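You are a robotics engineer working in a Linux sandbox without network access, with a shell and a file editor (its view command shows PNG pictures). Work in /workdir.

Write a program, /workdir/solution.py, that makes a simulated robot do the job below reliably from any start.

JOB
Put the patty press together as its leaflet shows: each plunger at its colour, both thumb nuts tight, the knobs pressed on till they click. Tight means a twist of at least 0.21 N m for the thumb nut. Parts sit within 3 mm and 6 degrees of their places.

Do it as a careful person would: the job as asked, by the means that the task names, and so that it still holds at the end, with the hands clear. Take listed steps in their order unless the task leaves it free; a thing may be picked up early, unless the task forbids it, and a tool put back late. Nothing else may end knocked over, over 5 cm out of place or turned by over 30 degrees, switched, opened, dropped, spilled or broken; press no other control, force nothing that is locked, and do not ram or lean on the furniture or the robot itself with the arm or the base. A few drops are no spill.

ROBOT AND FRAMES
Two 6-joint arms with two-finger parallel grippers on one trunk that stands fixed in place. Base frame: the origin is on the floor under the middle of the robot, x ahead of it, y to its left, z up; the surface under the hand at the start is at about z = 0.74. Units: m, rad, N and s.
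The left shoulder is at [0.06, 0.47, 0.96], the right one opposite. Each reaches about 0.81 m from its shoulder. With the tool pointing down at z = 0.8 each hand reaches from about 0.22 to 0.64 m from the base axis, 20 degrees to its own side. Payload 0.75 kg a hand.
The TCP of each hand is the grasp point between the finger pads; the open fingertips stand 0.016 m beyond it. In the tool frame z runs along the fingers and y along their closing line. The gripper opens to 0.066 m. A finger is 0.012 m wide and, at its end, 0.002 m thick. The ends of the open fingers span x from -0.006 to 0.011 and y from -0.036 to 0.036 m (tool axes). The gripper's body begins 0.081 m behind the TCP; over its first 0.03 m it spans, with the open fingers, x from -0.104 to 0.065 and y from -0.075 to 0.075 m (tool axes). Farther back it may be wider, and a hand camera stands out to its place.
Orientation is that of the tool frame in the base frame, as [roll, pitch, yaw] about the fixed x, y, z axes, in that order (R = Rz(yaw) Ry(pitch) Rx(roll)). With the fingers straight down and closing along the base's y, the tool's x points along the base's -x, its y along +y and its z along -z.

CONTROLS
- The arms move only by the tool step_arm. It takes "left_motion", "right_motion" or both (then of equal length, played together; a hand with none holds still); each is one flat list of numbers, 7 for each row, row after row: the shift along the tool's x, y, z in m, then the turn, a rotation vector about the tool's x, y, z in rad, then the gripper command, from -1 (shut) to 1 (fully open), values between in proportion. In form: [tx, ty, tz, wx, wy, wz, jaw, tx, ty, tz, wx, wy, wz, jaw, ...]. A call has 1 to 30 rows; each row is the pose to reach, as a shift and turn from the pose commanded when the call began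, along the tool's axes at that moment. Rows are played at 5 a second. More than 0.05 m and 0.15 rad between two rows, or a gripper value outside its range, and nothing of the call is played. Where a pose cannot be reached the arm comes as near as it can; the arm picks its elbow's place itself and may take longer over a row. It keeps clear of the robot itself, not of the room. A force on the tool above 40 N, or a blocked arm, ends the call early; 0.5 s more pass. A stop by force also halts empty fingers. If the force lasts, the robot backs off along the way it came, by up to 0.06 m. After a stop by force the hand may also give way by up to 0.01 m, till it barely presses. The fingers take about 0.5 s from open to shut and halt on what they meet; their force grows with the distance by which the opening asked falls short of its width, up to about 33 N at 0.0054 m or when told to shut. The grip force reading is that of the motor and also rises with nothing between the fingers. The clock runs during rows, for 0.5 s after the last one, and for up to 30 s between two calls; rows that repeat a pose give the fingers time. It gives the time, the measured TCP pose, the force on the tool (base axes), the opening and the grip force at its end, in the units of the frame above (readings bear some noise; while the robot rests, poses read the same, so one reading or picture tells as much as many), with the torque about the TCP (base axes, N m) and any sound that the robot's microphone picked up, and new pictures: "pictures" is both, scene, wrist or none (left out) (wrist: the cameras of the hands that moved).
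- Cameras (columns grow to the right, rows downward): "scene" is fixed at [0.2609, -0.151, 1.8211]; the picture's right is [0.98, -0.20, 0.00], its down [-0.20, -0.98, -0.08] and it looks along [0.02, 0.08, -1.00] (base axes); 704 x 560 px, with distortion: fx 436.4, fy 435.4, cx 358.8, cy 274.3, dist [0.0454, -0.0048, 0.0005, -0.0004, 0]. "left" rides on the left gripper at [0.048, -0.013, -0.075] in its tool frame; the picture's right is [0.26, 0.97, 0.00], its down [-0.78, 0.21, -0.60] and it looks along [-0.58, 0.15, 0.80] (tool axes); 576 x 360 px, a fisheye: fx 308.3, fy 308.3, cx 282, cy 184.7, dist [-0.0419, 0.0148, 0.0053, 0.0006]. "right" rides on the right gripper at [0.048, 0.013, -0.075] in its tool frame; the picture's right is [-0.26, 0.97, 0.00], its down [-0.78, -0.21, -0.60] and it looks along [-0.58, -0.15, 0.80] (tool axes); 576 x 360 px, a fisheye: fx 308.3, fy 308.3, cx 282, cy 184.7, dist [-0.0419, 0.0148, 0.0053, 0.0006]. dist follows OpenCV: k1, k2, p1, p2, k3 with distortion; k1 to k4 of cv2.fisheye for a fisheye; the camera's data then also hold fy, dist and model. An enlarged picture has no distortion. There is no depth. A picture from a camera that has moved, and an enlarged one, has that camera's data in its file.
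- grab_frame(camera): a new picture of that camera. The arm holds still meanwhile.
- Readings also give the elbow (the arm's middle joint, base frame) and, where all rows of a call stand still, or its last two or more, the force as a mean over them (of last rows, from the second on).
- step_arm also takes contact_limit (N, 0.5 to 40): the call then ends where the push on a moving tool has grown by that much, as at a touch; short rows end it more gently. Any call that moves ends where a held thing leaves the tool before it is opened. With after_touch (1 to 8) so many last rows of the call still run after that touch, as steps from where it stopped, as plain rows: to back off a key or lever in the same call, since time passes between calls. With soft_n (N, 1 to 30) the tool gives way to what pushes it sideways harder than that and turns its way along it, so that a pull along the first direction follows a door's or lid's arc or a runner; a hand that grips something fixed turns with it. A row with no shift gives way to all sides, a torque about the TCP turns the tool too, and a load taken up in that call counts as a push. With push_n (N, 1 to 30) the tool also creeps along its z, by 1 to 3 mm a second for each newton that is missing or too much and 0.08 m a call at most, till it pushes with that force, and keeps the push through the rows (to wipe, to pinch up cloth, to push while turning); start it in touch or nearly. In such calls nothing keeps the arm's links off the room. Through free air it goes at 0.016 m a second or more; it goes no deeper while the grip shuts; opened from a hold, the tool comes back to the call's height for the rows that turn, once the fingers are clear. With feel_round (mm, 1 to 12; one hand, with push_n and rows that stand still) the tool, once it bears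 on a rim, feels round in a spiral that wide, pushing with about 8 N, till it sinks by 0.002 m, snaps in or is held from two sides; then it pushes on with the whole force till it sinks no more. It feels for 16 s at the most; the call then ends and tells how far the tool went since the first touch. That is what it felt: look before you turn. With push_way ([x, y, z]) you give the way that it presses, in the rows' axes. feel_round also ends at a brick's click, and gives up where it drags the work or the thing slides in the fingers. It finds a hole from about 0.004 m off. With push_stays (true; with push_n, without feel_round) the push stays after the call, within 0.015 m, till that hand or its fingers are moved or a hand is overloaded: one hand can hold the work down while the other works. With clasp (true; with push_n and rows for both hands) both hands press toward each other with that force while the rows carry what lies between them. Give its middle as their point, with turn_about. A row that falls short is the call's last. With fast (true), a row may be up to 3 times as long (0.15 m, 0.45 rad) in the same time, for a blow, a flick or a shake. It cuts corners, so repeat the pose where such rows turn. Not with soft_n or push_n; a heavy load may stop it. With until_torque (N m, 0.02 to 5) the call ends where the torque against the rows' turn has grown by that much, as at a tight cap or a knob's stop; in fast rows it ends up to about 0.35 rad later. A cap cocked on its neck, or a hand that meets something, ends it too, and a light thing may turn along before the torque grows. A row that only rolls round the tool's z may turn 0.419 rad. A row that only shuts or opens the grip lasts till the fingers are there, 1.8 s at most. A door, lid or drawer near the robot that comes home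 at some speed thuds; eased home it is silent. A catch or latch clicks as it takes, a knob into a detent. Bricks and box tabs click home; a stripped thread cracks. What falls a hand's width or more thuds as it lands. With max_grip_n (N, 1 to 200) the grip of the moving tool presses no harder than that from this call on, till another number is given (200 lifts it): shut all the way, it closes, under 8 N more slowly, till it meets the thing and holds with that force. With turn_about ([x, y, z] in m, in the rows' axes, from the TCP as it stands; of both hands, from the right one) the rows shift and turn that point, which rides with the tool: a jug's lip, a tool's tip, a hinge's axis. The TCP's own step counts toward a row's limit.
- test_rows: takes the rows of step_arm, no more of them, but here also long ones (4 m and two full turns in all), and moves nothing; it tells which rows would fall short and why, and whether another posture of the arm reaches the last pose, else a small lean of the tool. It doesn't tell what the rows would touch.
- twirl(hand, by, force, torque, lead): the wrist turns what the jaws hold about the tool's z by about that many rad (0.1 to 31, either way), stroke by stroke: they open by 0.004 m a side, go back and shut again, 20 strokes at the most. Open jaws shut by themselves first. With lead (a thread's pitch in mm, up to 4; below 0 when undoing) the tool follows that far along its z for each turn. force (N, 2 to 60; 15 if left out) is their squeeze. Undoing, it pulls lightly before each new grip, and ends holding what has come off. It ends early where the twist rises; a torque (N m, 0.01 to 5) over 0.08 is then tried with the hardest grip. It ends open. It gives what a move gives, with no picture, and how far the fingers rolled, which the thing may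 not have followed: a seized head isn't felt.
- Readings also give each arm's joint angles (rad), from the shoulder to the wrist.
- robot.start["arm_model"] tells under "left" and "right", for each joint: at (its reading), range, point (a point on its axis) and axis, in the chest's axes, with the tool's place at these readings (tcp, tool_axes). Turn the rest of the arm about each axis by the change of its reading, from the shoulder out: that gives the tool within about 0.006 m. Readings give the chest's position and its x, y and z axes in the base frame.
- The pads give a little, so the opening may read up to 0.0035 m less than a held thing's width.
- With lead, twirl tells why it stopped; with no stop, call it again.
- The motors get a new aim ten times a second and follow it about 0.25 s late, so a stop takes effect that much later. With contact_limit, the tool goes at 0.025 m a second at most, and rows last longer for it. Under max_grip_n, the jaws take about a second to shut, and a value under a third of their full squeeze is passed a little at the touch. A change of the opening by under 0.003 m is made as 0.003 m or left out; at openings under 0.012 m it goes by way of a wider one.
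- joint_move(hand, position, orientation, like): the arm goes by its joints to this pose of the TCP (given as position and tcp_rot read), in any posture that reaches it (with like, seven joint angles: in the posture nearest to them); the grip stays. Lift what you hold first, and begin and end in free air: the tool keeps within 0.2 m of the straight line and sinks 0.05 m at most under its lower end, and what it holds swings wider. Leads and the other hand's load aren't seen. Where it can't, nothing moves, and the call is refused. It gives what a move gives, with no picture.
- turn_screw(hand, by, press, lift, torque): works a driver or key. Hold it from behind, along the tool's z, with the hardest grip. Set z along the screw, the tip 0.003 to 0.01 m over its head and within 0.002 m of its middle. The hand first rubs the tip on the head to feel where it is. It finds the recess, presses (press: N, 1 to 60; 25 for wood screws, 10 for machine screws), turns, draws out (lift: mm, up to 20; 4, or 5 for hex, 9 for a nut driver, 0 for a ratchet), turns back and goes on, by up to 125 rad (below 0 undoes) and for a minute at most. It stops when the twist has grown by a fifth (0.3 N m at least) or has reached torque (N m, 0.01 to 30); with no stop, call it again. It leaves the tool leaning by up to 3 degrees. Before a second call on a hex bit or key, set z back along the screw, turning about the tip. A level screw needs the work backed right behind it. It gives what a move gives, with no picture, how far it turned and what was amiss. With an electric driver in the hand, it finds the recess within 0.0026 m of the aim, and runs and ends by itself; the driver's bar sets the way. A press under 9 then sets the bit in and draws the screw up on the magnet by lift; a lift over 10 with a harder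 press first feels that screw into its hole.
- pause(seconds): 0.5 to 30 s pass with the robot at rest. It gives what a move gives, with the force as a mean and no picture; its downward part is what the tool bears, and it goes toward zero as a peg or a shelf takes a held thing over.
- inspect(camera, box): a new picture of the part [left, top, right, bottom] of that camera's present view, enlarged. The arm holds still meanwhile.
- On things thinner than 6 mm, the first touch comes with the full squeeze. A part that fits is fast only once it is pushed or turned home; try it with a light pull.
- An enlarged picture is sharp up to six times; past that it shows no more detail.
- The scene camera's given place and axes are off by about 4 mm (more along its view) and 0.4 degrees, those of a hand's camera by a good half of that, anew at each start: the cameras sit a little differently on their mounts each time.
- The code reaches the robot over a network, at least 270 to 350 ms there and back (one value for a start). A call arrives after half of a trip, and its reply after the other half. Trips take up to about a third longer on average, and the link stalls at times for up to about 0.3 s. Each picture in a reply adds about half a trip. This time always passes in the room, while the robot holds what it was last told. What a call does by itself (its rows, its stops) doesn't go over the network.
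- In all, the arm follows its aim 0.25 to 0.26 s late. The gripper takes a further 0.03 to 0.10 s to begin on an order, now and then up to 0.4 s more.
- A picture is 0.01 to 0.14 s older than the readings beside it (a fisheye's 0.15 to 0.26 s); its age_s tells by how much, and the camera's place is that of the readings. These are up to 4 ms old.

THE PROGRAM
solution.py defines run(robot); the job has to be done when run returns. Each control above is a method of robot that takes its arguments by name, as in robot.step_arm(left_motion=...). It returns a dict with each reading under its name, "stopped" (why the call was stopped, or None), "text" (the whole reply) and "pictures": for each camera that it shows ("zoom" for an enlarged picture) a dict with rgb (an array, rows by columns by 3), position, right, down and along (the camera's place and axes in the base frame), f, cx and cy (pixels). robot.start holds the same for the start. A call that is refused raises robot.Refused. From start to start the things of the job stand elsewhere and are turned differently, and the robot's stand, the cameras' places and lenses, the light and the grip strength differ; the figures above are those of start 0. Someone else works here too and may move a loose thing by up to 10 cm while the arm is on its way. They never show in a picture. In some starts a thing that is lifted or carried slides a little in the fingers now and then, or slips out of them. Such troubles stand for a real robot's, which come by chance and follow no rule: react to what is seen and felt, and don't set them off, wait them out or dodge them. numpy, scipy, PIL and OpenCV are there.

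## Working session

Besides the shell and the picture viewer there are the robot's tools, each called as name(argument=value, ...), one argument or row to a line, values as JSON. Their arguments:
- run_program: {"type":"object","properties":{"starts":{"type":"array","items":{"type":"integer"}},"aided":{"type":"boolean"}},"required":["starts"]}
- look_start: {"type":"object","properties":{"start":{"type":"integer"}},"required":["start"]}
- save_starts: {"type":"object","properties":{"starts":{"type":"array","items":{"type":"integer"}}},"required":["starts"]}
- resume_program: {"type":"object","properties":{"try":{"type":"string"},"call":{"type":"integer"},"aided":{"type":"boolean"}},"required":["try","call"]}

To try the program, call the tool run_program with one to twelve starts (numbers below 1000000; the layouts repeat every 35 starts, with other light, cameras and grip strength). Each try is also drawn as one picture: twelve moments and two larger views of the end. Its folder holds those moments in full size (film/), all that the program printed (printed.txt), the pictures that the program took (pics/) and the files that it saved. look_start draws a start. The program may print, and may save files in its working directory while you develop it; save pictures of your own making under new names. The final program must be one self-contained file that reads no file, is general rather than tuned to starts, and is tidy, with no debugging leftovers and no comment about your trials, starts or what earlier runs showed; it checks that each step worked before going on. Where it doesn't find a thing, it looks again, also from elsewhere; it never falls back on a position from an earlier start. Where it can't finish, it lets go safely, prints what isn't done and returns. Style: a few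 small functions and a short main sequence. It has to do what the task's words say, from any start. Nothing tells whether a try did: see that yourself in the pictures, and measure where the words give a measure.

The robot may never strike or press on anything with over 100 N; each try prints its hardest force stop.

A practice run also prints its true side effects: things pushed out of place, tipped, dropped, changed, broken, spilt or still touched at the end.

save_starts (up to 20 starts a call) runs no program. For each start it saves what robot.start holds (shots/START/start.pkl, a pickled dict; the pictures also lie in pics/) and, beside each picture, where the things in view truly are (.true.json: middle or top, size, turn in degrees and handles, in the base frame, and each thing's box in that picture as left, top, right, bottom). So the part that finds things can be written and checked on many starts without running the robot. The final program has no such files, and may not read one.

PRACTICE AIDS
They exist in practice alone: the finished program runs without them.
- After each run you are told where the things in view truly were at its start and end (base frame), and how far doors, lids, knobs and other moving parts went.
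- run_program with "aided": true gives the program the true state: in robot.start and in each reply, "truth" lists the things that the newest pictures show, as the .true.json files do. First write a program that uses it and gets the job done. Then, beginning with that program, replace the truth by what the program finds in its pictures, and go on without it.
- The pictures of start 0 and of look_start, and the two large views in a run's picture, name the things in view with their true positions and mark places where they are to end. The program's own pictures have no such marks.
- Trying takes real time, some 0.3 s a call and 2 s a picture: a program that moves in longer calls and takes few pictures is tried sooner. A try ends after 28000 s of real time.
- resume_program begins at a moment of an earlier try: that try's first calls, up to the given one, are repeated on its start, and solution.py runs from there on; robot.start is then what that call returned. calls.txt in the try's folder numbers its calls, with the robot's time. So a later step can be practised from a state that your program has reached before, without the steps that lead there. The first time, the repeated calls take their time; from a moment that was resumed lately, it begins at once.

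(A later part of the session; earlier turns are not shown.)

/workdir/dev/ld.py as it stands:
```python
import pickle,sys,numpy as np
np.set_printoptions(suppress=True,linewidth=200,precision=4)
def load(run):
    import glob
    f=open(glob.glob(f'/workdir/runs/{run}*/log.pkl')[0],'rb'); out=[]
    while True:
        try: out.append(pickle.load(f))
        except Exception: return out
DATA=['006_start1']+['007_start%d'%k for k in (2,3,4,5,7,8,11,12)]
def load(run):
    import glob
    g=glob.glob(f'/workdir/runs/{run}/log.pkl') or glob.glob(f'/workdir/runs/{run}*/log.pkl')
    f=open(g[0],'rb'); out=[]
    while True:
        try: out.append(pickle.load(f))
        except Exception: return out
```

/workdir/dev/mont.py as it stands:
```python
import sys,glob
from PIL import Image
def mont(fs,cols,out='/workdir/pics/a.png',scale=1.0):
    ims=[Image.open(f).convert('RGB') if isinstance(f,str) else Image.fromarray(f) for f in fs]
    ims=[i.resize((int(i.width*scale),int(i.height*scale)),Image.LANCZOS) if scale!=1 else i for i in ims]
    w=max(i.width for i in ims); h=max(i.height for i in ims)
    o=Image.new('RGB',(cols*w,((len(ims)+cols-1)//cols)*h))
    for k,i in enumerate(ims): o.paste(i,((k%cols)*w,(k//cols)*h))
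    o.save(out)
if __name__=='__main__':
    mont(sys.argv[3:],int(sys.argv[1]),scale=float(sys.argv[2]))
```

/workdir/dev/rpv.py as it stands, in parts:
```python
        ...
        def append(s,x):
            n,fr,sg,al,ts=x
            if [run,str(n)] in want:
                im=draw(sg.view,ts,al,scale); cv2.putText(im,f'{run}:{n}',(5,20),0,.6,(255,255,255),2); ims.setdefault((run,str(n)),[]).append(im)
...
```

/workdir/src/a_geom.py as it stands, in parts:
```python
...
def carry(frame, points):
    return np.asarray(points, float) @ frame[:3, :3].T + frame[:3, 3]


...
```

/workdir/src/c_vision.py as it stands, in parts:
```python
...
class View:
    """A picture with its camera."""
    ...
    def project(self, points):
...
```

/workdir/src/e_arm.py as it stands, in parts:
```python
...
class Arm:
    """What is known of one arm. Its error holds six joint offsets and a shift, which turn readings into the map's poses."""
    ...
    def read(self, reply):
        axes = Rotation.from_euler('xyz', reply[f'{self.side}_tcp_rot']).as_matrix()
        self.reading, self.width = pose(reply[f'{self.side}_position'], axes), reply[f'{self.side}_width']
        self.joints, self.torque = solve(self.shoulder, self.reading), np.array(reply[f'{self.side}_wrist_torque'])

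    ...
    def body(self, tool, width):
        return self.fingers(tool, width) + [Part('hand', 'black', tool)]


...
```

```bash
cd /workdir; for s in 6 13; do echo == $s; grep -v -E "locate|mount|route|align|survey kept|lower" runs/020_start$s/log.txt | cut -c1-170; done
```

```text
== 6
11 survey 17 [0.47 -0.03 0.74] []
33 TOPPLE disc 90 5.96 [[left 36.00 54.00]]
37 refit disc 0.84 [-0.03 -0.04 0.00 0.00 0.00 0.00]
38 refit disc 0.95 [0.02 0.02 0.00 0.00 0.00 0.00]
48 closed [45.60]
51 grip disc 0.81 [119] [-1.00 0.88 0.03 0.57 0.05 -0.13]
52 grip disc 0.75 [119] [-0.02 -0.09 -0.45 0.67 0.01 -0.08]
60 refit disc 0.89 [-0.07 -0.01 0.00 0.00 -0.00 -0.33]
60 placed disc [0.00 0.00 1.66] 0.89 true [0.262, 0.507, 0.764] tilt 90 yaw 0.0
71 survey 17 [0.47 -0.03 0.74] [[disc 90.00 [262.00 498.10 763.30]]]
71 EXPECT disc 90.00 [271.93 504.49 763.30] [0.01 1.00 -0.00] true [0.262, 0.507, 0.764] tilt 90 yaw 0.0
71    FOUND 90.00 [262.00 498.10 763.30] [-0.02 1.00 0.00]
71 TOPPLE disc 180 9.27 [[left 42.00 48.00]]
72 refit disc 0.68 [-0.19 -0.16 0.00 -0.00 0.00 -1.60]
73 refit disc 0.63 [-0.05 -0.04 0.00 0.00 0.00 -0.45]
81 closed [45.20]
84 grip disc 0.17 [116] [0.26 -0.04 -0.71 -0.03 -0.14 -0.00]
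85 grip disc 0.27 [114] [-1.85 0.36 -0.15 0.12 0.71 0.00]
93 refit disc 0.72 [-0.29 0.26 0.00 0.00 0.00 0.00]
93 placed disc [0.00 0.00 4.45] 0.72 true [0.325, 0.3, 0.753] tilt 179 yaw -78.0
104 survey 17 [0.47 -0.03 0.74] [[disc 180.00 [325.20 301.27 755.00]]]
104 EXPECT disc 180.00 [325.71 296.26 755.00] [0.00 -0.00 -1.00] true [0.325, 0.3, 0.753] tilt 179 yaw -78.0
104    FOUND 180.00 [325.20 301.27 755.00] [0.00 0.00 -1.00]
104 RIGHT disc 19.99 [[left 32.00 58.00]]
106 refit disc 0.85 [0.13 -0.22 0.00 0.00 0.00 0.00]
107 refit disc 0.84 [0.04 -0.07 0.00 0.00 0.00 0.00]
114 closed [45.50]
119 grip disc 0.68 [141] [-2.10 -0.20 -0.16 0.89 0.22 1.03]
121 grip disc 0.71 [141] [-0.17 0.51 0.07 -0.11 -0.13 -0.32]
134 grip disc 0.72 [141] [0.34 -0.29 0.25 0.26 0.05 0.30]
135 grip disc 0.70 [141] [0.04 0.00 -0.13 0.34 0.13 0.43]
145 grip disc 0.76 [134] [-0.20 1.03 0.61 -0.13 0.65 0.74]
146 grip disc 0.78 [132] [0.29 0.31 0.32 -0.23 0.25 0.27]
153 grip disc 0.74 [140] [-0.08 -0.32 -0.59 0.13 -0.42 -0.51]
154 grip disc 0.75 [132] [-0.37 0.62 0.32 -0.95 0.89 0.55]
161 grip disc 0.68 [138] [-0.23 -0.63 -0.40 -0.09 0.28 0.24]
162 grip disc 0.77 [133] [0.10 0.51 0.51 0.40 -0.31 -0.05]
169 grip disc 0.66 [140] [-0.24 -0.30 -0.48 -0.01 0.02 -0.02]
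170 grip disc 0.77 [133] [0.03 0.44 0.63 0.57 -0.48 -0.07]
178 grip disc 0.73 [136] [-0.38 -0.13 -0.45 0.04 -0.06 -0.10]
179 grip disc 0.74 [132] [-0.05 0.64 0.49 -0.21 0.25 0.26]
187 grip disc 0.73 [140] [-0.38 -0.58 -0.72 0.20 -0.58 -0.65]
188 grip disc 0.70 [133] [0.10 0.88 0.32 -1.12 1.03 0.53]
195 grip disc 0.71 [140] [-0.56 -0.71 -0.25 0.22 -0.64 -0.66]
196 grip disc 0.78 [132] [-0.13 0.88 0.23 0.36 -0.26 0.06]
205 grip disc 0.73 [140] [-0.29 -0.67 -0.52 -0.01 -0.08 -0.19]
206 grip disc 0.76 [133] [0.03 0.53 0.52 -0.58 0.61 0.41]
213 grip disc 0.68 [140] [-0.21 -0.44 -0.56 0.11 -0.35 -0.51]
214 grip disc 0.72 [133] [0.03 0.91 0.24 -0.60 0.58 0.40]
221 grip disc 0.70 [140] [-0.32 -0.70 -0.18 0.00 -0.03 -0.08]
222 grip disc 0.77 [132] [-0.02 0.91 0.51 -0.11 0.15 0.18]
229 MISSED the disc does not go on
247 survey 17 [0.47 -0.03 0.74] [[disc 180.00 [284.83 321.86 755.00]]]
247 TOPPLE ring 90 3.46 [[right 48.00 42.00]]
251 refit ring 0.77 [0.21 0.39 0.00 0.00 0.00 0.00]
252 refit ring 0.82 [0.20 0.23 0.00 0.00 0.00 0.00]
256 closed [54.60]
259 grip ring 0.91 [317] [-0.13 0.18 0.16 -0.01 -0.02 0.17]
260 grip ring 0.87 [319] [-0.37 -0.20 0.22 -0.05 -0.06 0.28]
268 refit ring 0.71 [1.60 0.79 0.00 -0.00 0.00 0.01]
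268 placed ring [0.00 0.00 -0.25] 0.71 true [0.292, -0.045, 0.768] tilt 90 yaw -150.0
279 survey 17 [0.47 -0.03 0.74] [[disc 180.00 [284.84 321.89 755.00]] [ring 90.00 [281.17 -27.14 767.80]]]
279 EXPECT ring 90.00 [281.10 -27.03 767.80] [0.50 -0.87 0.00] true [0.292, -0.045, 0.768] tilt 90 yaw -150.0
279    FOUND 90.00 [281.17 -27.14 767.80] [0.50 -0.87 0.00]
279 RIGHT ring 4.14 [[right 42.00 48.00]]
280 TEXT [stops so far: 1, the hardest at 41 N stopped in row 10 (left hand): the force on the tool passed its limit at 41 N (the readings are from after the stop); the c
280 MISSED stopped in row 10 (left hand): the force on the tool passed its limit at 41 N (the readings are from after the stop); the commanded pose is now the measured on
281 TEXT [stops so far: 1, the hardest at 41 N]
282 TEXT [stops so far: 1, the hardest at 41 N]
283 TEXT [stops so far: 1, the hardest at 41 N]
284 TEXT [stops so far: 1, the hardest at 41 N]
285 TEXT [stops so far: 1, the hardest at 41 N]
294 survey 17 [0.47 -0.03 0.74] [[disc 180.00 [284.82 321.86 755.00]] [ring 90.00 [281.13 -27.09 767.80]]]
294 TOPPLE plunger 102 8.06 [[left 52.00 50.00]]
295 TEXT [stops so far: 1, the hardest at 41 N]
296 TEXT [stops so far: 1, the hardest at 41 N]
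296 refit yellow plunger 0.84 [-0.03 0.02 0.00 0.00 0.00 0.00]
297 TEXT [stops so far: 1, the hardest at 41 N]
== 13
11 survey 17 [0.48 0.06 0.74] []
32 TOPPLE disc 90 5.24 [[left 48.00 42.00]]
35 refit disc 0.65 [-0.00 0.01 0.00 0.00 0.00 0.00]
36 refit disc 0.70 [-0.00 0.01 0.00 0.00 0.00 0.00]
44 closed [45.60]
46 grip disc 0.63 [91] [0.00 0.10 -0.61 -0.16 0.32 0.33]
47 grip disc 0.67 [89] [-0.18 -0.23 0.12 -0.02 0.05 0.10]
55 refit disc 0.97 [-0.07 0.14 0.00 -0.00 -0.00 0.01]
55 placed disc [0.00 0.00 -0.16] 0.97 true [0.384, 0.346, 0.764] tilt 90 yaw -60.0
65 survey 17 [0.48 0.06 0.74] [[disc 90.00 [385.36 332.18 763.30]]]
65 EXPECT disc 90.00 [391.43 328.39 763.30] [0.87 0.50 -0.00] true [0.384, 0.346, 0.764] tilt 90 yaw -60.0
65    FOUND 90.00 [385.36 332.18 763.30] [0.86 0.51 0.00]
65 TOPPLE disc 180 11.84 [[left 38.00 52.00]]
67 refit disc 0.77 [-0.12 0.04 0.00 -0.00 0.00 -0.74]
68 refit disc 0.60 [-0.13 0.03 0.00 -0.00 0.00 0.04]
72 closed [45.20]
75 grip disc 0.29 [109] [0.05 0.14 0.41 0.05 -0.02 -0.01]
76 grip disc 0.38 [110] [2.03 1.07 -0.09 0.93 -1.78 0.01]
83 grip disc 0.36 [111] [1.47 0.83 0.26 0.31 -0.78 -0.00]
84 grip disc 0.28 [112] [0.46 0.34 -0.09 0.06 -0.21 0.00]
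92 grip disc 0.33 [113] [0.51 0.25 0.08 0.06 -0.34 -0.01]
93 grip disc 0.36 [114] [0.02 -0.14 0.04 -0.03 -0.17 -0.02]
102 refit disc 0.73 [-7.13 -2.65 0.00 0.00 0.00 0.00]
102 placed disc [-1.34 -0.68 4.99] 0.73 true [0.328, 0.358, 0.747] tilt 180 yaw -53.0
113 survey 17 [0.48 0.06 0.74] []
113 EXPECT disc 180.00 [335.53 346.67 755.00] [0.00 0.00 -1.00] true [0.328, 0.358, 0.747] tilt 180 yaw -53.0
113    FOUND 0.00 [335.13 347.80 740.00] [0.00 0.00 1.00]
113 TOPPLE ring 90 4.89 [[left 44.00 46.00]]
115 refit ring 0.79 [-0.01 -0.16 0.00 0.00 0.00 0.00]
116 refit ring 0.81 [-0.05 -0.20 0.00 0.00 0.00 0.00]
125 closed [54.20]
128 grip ring 0.89 [324] [-0.77 -1.45 0.68 0.02 0.05 -0.02]
129 grip ring 0.81 [326] [0.23 0.36 0.24 0.02 -0.01 0.03]
137 refit ring 0.15 [-0.81 -0.01 0.00 0.00 -0.00 -0.16]
137 placed ring [0.00 0.00 0.56] 0.15 true [0.398, 0.291, 0.768] tilt 90 yaw 118.0
137 MISSED the ring is not where it was put
150 survey 17 [0.48 0.06 0.74] [[ring 90.00 [424.34 291.07 767.80]]]
150 TOPPLE plunger 102 8.85 [[right 64.00 38.00]]
152 refit yellow plunger 0.96 [-0.15 0.16 0.00 0.00 0.00 0.00]
153 refit yellow plunger 0.99 [0.18 -0.25 0.00 0.00 0.00 0.00]
159 MISSED the fingers met something beside the yellow plunger
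172 survey 17 [0.48 0.06 0.74] [[ring 90.00 [424.43 290.79 767.80]]]
172 TOPPLE spacer 90 6.47 [[left 48.00 42.00]]
174 refit spacer 0.98 [-0.00 -0.20 0.00 0.00 0.00 0.00]
175 refit spacer 0.95 [-0.01 -0.08 0.00 0.00 0.00 0.00]
181 MISSED the fingers met something beside the spacer
194 survey 17 [0.48 0.06 0.74] [[ring 90.00 [424.45 290.75 767.80]]]
194 TOPPLE nut 90 6.05 [[left 48.00 42.00]]
195 refit nut 1.00 [-0.21 -0.01 0.00 0.00 0.00 0.00]
196 refit nut 0.99 [0.01 -0.05 0.00 0.00 0.00 0.00]
202 MISSED the fingers met something beside the nut
214 survey 17 [0.48 0.06 0.74] [[ring 90.00 [424.48 290.77 767.80]]]
214 TOPPLE knob 90 4.64 [[right 48.00 42.00]]
216 refit red knob 0.74 [0.02 -0.02 0.00 0.00 0.00 0.00]
217 refit red knob 0.86 [0.03 0.01 0.00 0.00 0.00 0.00]
223 MISSED the fingers met something beside the red knob
236 survey 17 [0.48 0.06 0.74] [[ring 90.00 [424.41 290.80 767.80]]]
```

```bash
cd /workdir; cat dev/jr.py; awk '$1>=150 && $1<=160 || $1>=194 && $1<=203' runs/020_start13/log.txt | cut -c1-150 | grep -v mount; cd dev; python jr.py 020_start13 right 151 160;  python jr.py 020_start13 left 195 203
```

```text
exec(open('lib.py').read())
import sys
def trace(run,side,lo,hi):
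    L=load(run); cmd=None
    for n,name,kw,r in L:
        if name=='joint_move' and kw['hand']==side: cmd=pose(kw['position'],Rotation.from_euler('xyz',kw['orientation']).as_matrix())
        if name=='step_arm' and f'{side}_motion' in kw:
            rows=np.reshape(kw[f'{side}_motion'],(-1,7)); C=[cmd@pose(x[:3],turn(x[3:6])) for x in rows]; cmd=C[-1]
            rd=pose(r[f'{side}_position'],Rotation.from_euler('xyz',r[f'{side}_tcp_rot']).as_matrix())
            if lo<=n<=hi:
                qc=solve(SHOULDERS[side],cmd); q=solve(SHOULDERS[side],rd)
                print(n,len(rows),'t%.1f'%r['time'],'qc',qc[1:3].round(3),qc[3:5].round(2),'q-qc',((q-qc)*1e3).round().astype(int),'z',round(rd[2,3]*1e3-740,1),'zc',round(cmd[2,3]*1e3-740,1),'F',r[f'{side}_wrist_force'],r['stopped'] or '', [l[:150] for l in r['text'].splitlines() if 'short' in l or 'reach' in l])
            if r['stopped']: cmd=rd
if __name__=='__main__': trace(sys.argv[1],sys.argv[2],int(sys.argv[3]),int(sys.argv[4]))
150 survey kept 16
150 survey 17 [0.48 0.06 0.74] [[ring 90.00 [424.34 291.07 767.80]]]
150 TOPPLE plunger 102 8.85 [[right 64.00 38.00]]
150 route 23.74 3
152 locate right 0.95 332 [0.14 0.56 1.43 -0.14 -0.26 0.05] [0.34 0.55 0.42 0.17 0.12 0.12]
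152 refit yellow plunger 0.96 [-0.15 0.16 0.00 0.00 0.00 0.00]
153 locate right 0.95 332 [-0.36 1.05 -1.31 0.09 -0.08 0.02] [0.28 0.41 0.35 0.14 0.10 0.09]
153 refit yellow plunger 0.99 [0.18 -0.25 0.00 0.00 0.00 0.00]
158 align 4 [[16.73 -2.84 -8.08 25.83 -14.50 19.85]] [-3.00]
159 MISSED the fingers met something beside the yellow plunger
194 survey kept 17
194 survey 17 [0.48 0.06 0.74] [[ring 90.00 [424.45 290.75 767.80]]]
194 TOPPLE nut 90 6.05 [[left 48.00 42.00]]
194 route 32.47 2
195 locate left 0.90 313 [3.10 2.29 3.24 1.13 0.48 0.77] [0.38 0.41 0.34 0.13 0.13 0.14]
195 refit nut 1.00 [-0.21 -0.01 0.00 0.00 0.00 0.00]
196 locate left 0.93 272 [-1.85 -2.66 -1.16 -0.37 -0.16 -0.56] [0.31 0.28 0.26 0.11 0.11 0.12]
196 refit nut 0.99 [0.01 -0.05 0.00 0.00 0.00 0.00]
201 align 4 [[-14.91 -22.34 -15.85 -46.14 -57.04 -37.09]] [-3.00]
202 MISSED the fingers met something beside the nut
151 18 t353.6 qc [0.384 1.532] [-0.5   1.68] q-qc [ -1   4  17  11  -6 -10] z 211.9 zc 218.3 F [-6.7, -5.6, -0.9]  []
152 17 t357.2 qc [0.95  1.231] [-0.8   1.74] q-qc [ 2  7 15  2  5 -7] z 77.6 zc 82.0 F [-0.5, -8.9, 3.4]  ["right hand out of reach, approached as far as the arm can: row 14 (row 14: the arm would meet the robot's body; short by 0.005 m and 0.0 rad)"]
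153 8 t358.8 qc [0.937 1.303] [-0.81  1.68] q-qc [ 32  21 -46  13  57 -29] z 74.1 zc 70.5 F [-0.6, 4.6, -1.0]  ["right hand out of reach, approached as far as the arm can: row 2 (row 2: the arm would meet the robot's body; short by 0.003 m and 0.0 rad)"]
154 8 t361.6 qc [0.934 1.315] [-0.81  1.68] q-qc [ 27  23 -43  17  60 -25] z 71.2 zc 68.4 F [0.3, 0.6, -1.1]  []
155 8 t364.1 qc [0.935 1.315] [-0.8   1.67] q-qc [ 28  18 -36  16  54 -19] z 70.2 zc 67.2 F [1.6, 7.6, -2.2]  []
156 8 t366.6 qc [0.935 1.315] [-0.8   1.67] q-qc [ 23  17 -32  15  52 -20] z 70.0 zc 67.2 F [-0.8, 2.1, -1.5]  []
157 6 t368.1 qc [0.935 1.315] [-0.8   1.67] q-qc [ 25  17 -33  20  68 -19] z 71.7 zc 67.2 F [0.5, 2.5, -0.5]  ["right hand out of reach, approached as far as the arm can: row 3 (row 3: the arm would meet the robot's body; short by 0.005 m and 0.0 rad)"]
158 8 t370.5 qc [0.935 1.315] [-0.8   1.67] q-qc [ 27  17 -30  23  66 -18] z 70.7 zc 67.2 F [-0.5, 1.6, -0.8]  []
159 16 t374.7 qc [0.927 1.384] [-0.83  1.61] q-qc [ 23   6 -27  27  62 -17] z 62.4 zc 55.8 F [1.1, 7.7, -3.6]  ["right hand out of reach, approached as far as the arm can: row 16 (row 16: the arm would meet the robot's body; short by 0.003 m and 0.017 rad)"]
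160 3 t376.5 qc [0.927 1.384] [-0.83  1.61] q-qc [ 23   6 -24  22  60 -13] z 62.4 zc 55.8 F [1.4, 6.7, -2.4]  []
195 24 t446.4 qc [0.42  2.389] [0.98 1.01] q-qc [113 -60  -1 -30  16 151] z 68.8 zc 54.7 F [1.0, -1.8, 2.2]  ["left hand out of reach, approached as far as the arm can: row 18 (row 18: the arm would meet the robot's body; short by 0.01 m and 0.035 rad)"]
196 9 t449.3 qc [0.48 2.41] [1.09 0.94] q-qc [105 -64  13 -44  14 164] z 50.2 zc 36.2 F [-1.6, 3.0, 2.3]  []
197 9 t452.2 qc [0.481 2.41 ] [1.09 0.94] q-qc [108 -70  12 -40  13 169] z 51.0 zc 35.7 F [0.8, -2.0, -1.0]  []
198 9 t454.9 qc [0.482 2.41 ] [1.09 0.94] q-qc [105 -66  14 -36  11 161] z 48.9 zc 34.6 F [0.9, -2.0, -0.9]  []
199 9 t457.6 qc [0.483 2.41 ] [1.09 0.94] q-qc [110 -66  13 -35   7 158] z 48.1 zc 34.2 F [1.4, -2.4, -1.6]  []
200 9 t460.2 qc [0.483 2.41 ] [1.09 0.94] q-qc [108 -65  17 -33  11 155] z 48.2 zc 34.2 F [0.7, -1.9, 0.7]  []
201 9 t462.9 qc [0.483 2.41 ] [1.09 0.94] q-qc [108 -71  16 -38  11 165] z 49.4 zc 34.2 F [-0.3, -1.5, 0.2]  []
202 14 t466.6 qc [0.541 2.413] [1.19 0.9 ] q-qc [106 -68  15 -41   5 167] z 33.6 zc 19.1 F [1.1, -2.3, 0.5]  []
203 3 t468.3 qc [0.541 2.413] [1.19 0.9 ] q-qc [107 -69  15 -43   7 165] z 33.9 zc 19.1 F [-0.6, 0.6, 1.6]  []
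```

```bash
cd /workdir/dev; export OMP_NUM_THREADS=1; python jr.py 020_start6 left 240 283 | cut -c1-260; python jr.py 020_start6 right 270 283 | cut -c1-200; cat > tmp1.py <<'E'
exec(open('lib.py').read())
import glob,os,re,collections
for d in sorted(glob.glob('/workdir/runs/018_*')+glob.glob('/workdir/runs/020_*')):
    c=collections.Counter()
    for l in open(d+'/calls.txt'): 
        if 'reach' in l or 'short' in l: c[l[:0]]+=1
    print(os.path.basename(d),dict(c),end='; ')
ims=[]
L=load('020_start13')
for i,(n,name,kw,r) in enumerate(L):
    if name=='note:hand':
        tool,w=kw['args']; v=View(L[i-1][3]['pictures']['zoom']); im=cv2.resize(v.lens['rgb'],None,fx=1.3,fy=1.3,interpolation=cv2.INTER_CUBIC); im=(255*(im/255.)**.55).astype(np.uint8)
        arm=Arm('right',L[0][3])
        for p in arm.body(tool,w):
            for s in p.solids:
                px=v.project(carry(p.frame,s.corners))*1.3; cv2.polylines(im,[cv2.convexHull(px.astype(np.int32))],True,(0,255,0),1)
        ims.append(im)
mont(ims,2)
E
python tmp1.py; head -3 ../runs/020_start13/calls.txt | cut -c1-200
```

```text
248 18 t732.6 qc [0.217 1.612] [0.26 1.66] q-qc [-605  178  551  123 -496  223] z 64.3 zc 242.5 F [2.0, -2.1, 3.4]  ["left hand out of reach, approached as far as the arm can: row 8 (row 8: the arm would meet the robot's body; short by 0.025 m and 0.122 rad)"]
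249 18 t737.0 qc [-0.378  1.977] [-0.02  1.53] q-qc [-605  528    8  277 -283  298] z 159.0 zc 312.7 F [-2.5, -0.1, -2.4]  []
269 26 t796.8 qc [-0.378  1.977] [-0.02  1.53] q-qc [-607  528    3  274 -278  298] z 159.9 zc 312.7 F [-2.9, 0.7, -2.2]  []
280 24 t829.1 qc [-0.378  1.977] [-0.02  1.53] q-qc [-1083   896   186   611  -606   475] z 16.3 zc 312.7 F [0.1, -1.6, 2.7] stopped in row 10 (left hand): the force on the tool passed its limit at 41 N (the readings are from after the stop); the commanded pos
281 3 t830.6 qc [0.518 2.163] [0.59 0.93] q-qc [ 1 -1 -1  2 -2  3] z 16.5 zc 16.3 F [3.3, -2.5, 1.2]  []
282 9 t833.2 qc [0.438 2.121] [0.52 1.04] q-qc [ 2  6  3 -1 -1 -5] z 46.8 zc 48.9 F [1.8, -0.2, -3.9]  []
283 16 t837.4 qc [-0.079  2.033] [0.23 1.39] q-qc [ 1  9 13 -4  0 16] z 214.8 zc 220.4 F [-0.9, 1.0, -4.0]  []
270 29 t803.5 qc [-0.349  1.94 ] [-0.02  1.53] q-qc [-3 11  5  1 -1 -2] z 312.5 zc 316.9 F [2.0, -0.7, 0.7]  []
018_start0 {}; 018_start10 {}; 018_start11 {}; 018_start12 {}; 018_start2 {}; 018_start3 {}; 018_start4 {}; 018_start5 {}; 018_start6 {}; 018_start7 {}; 018_start8 {}; 018_start9 {}; 020_start13 {}; 020_start6 {}; 1 1.8 s joint_move
2 4.6 s joint_move
3 5.0 s grab_frame
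```

View /workdir/pics/a.png

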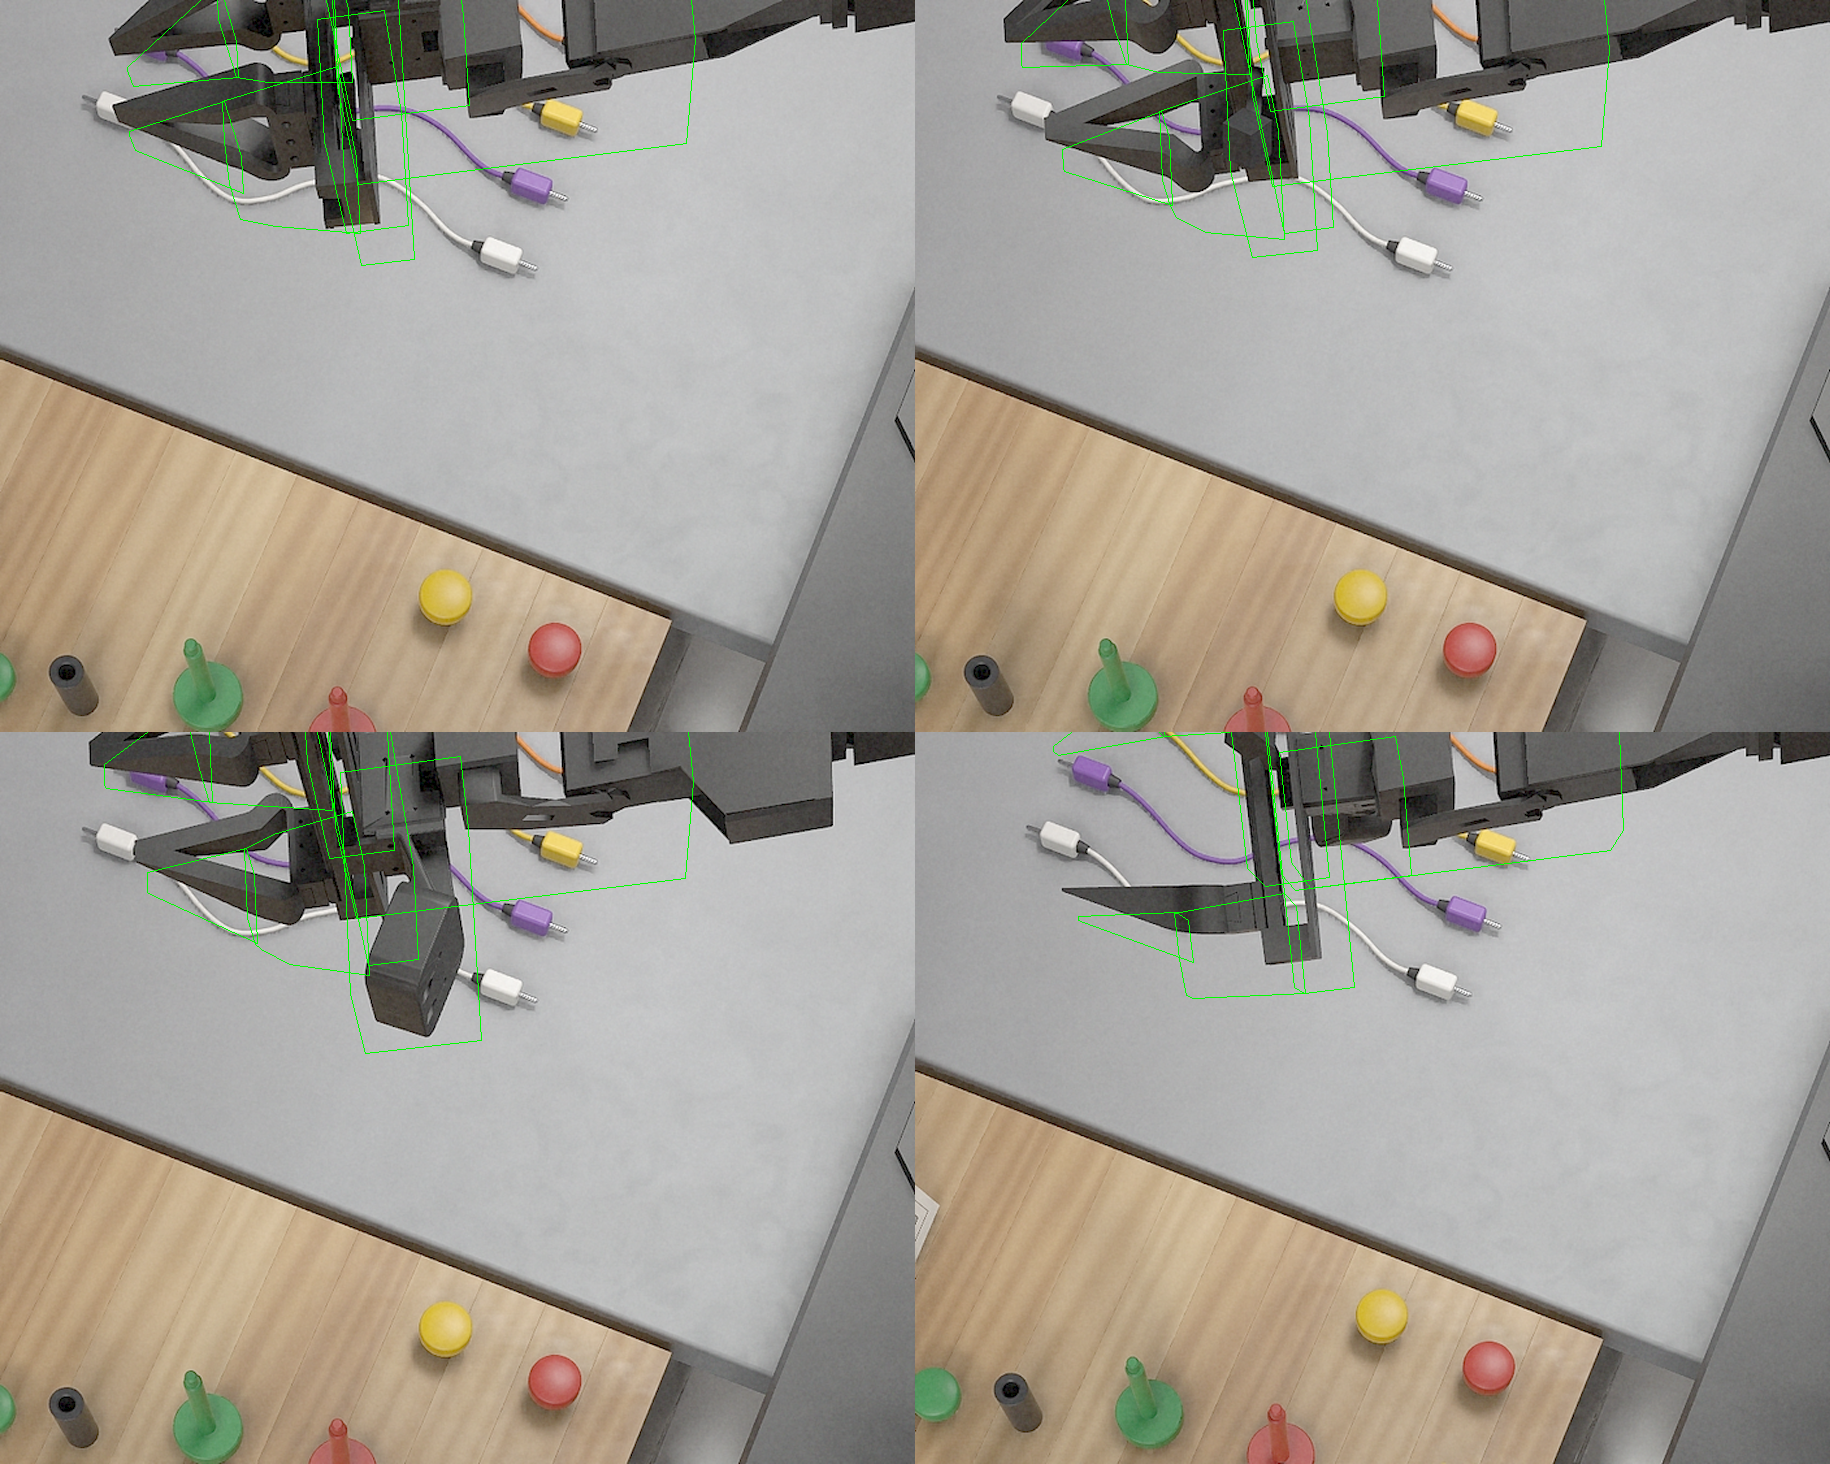

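```bash
cd /workdir; wc -l src/*.py; ls dev runs | head -120
```

```text
   76 src/a_geom.py
  142 src/b_shapes.py
  222 src/c_vision.py
  193 src/d_survey.py
  217 src/e_arm.py
  139 src/f_plan.py
   85 src/g_sight.py
  224 src/h_bench.py
  290 src/i_job.py
 1588 total
dev:
ba.pkl
ba.py
build.sh
crop.py
e1.py
e10.py
e11.py
e2.py
e3.py
e4.py
e5.py
e6.py
e7.py
e8.py
e9.py
id.pkl
jr.py
kin.py
ld.py
lib.py
loc.pkl
maps.pkl
maps2.pkl
mk_first.py
mont.py
ov.py
ovm.py
plan_pic.py
rec.py
replay.py
resume.sh
rpv.py
st.py
t_col.py
t_fing.py
t_fing2.py
t_foreign.py
t_fric.py
t_fric2.py
t_fric3.py
t_id.py
t_id2.py
t_kp.py
t_loc.py
t_plan.py
t_reach.py
t_survey.py
t_sv.py
tmp1.py
tmp2.py

runs:
002_start0
003_start0
004_start0
005_start0
006_start1
007_start11
007_start12
007_start2
007_start3
007_start4
007_start5
007_start7
007_start8
008_start0
008_start1
008_start2
009_start0
010_start1
011_start1
011_start12
012_start0
012_start3
012_start7
013_start0
013_start1
013_start12
013_start2
013_start3
013_start5
014_start1
015_start1
016_start1
017_start1
018_start0
018_start10
018_start11
018_start12
018_start2
018_start3
018_start4
018_start5
018_start6
018_start7
018_start8
018_start9
019_start1
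019_start13
019_start14
019_start15
019_start16
019_start17
019_start18
019_start19
020_start13
020_start6
```

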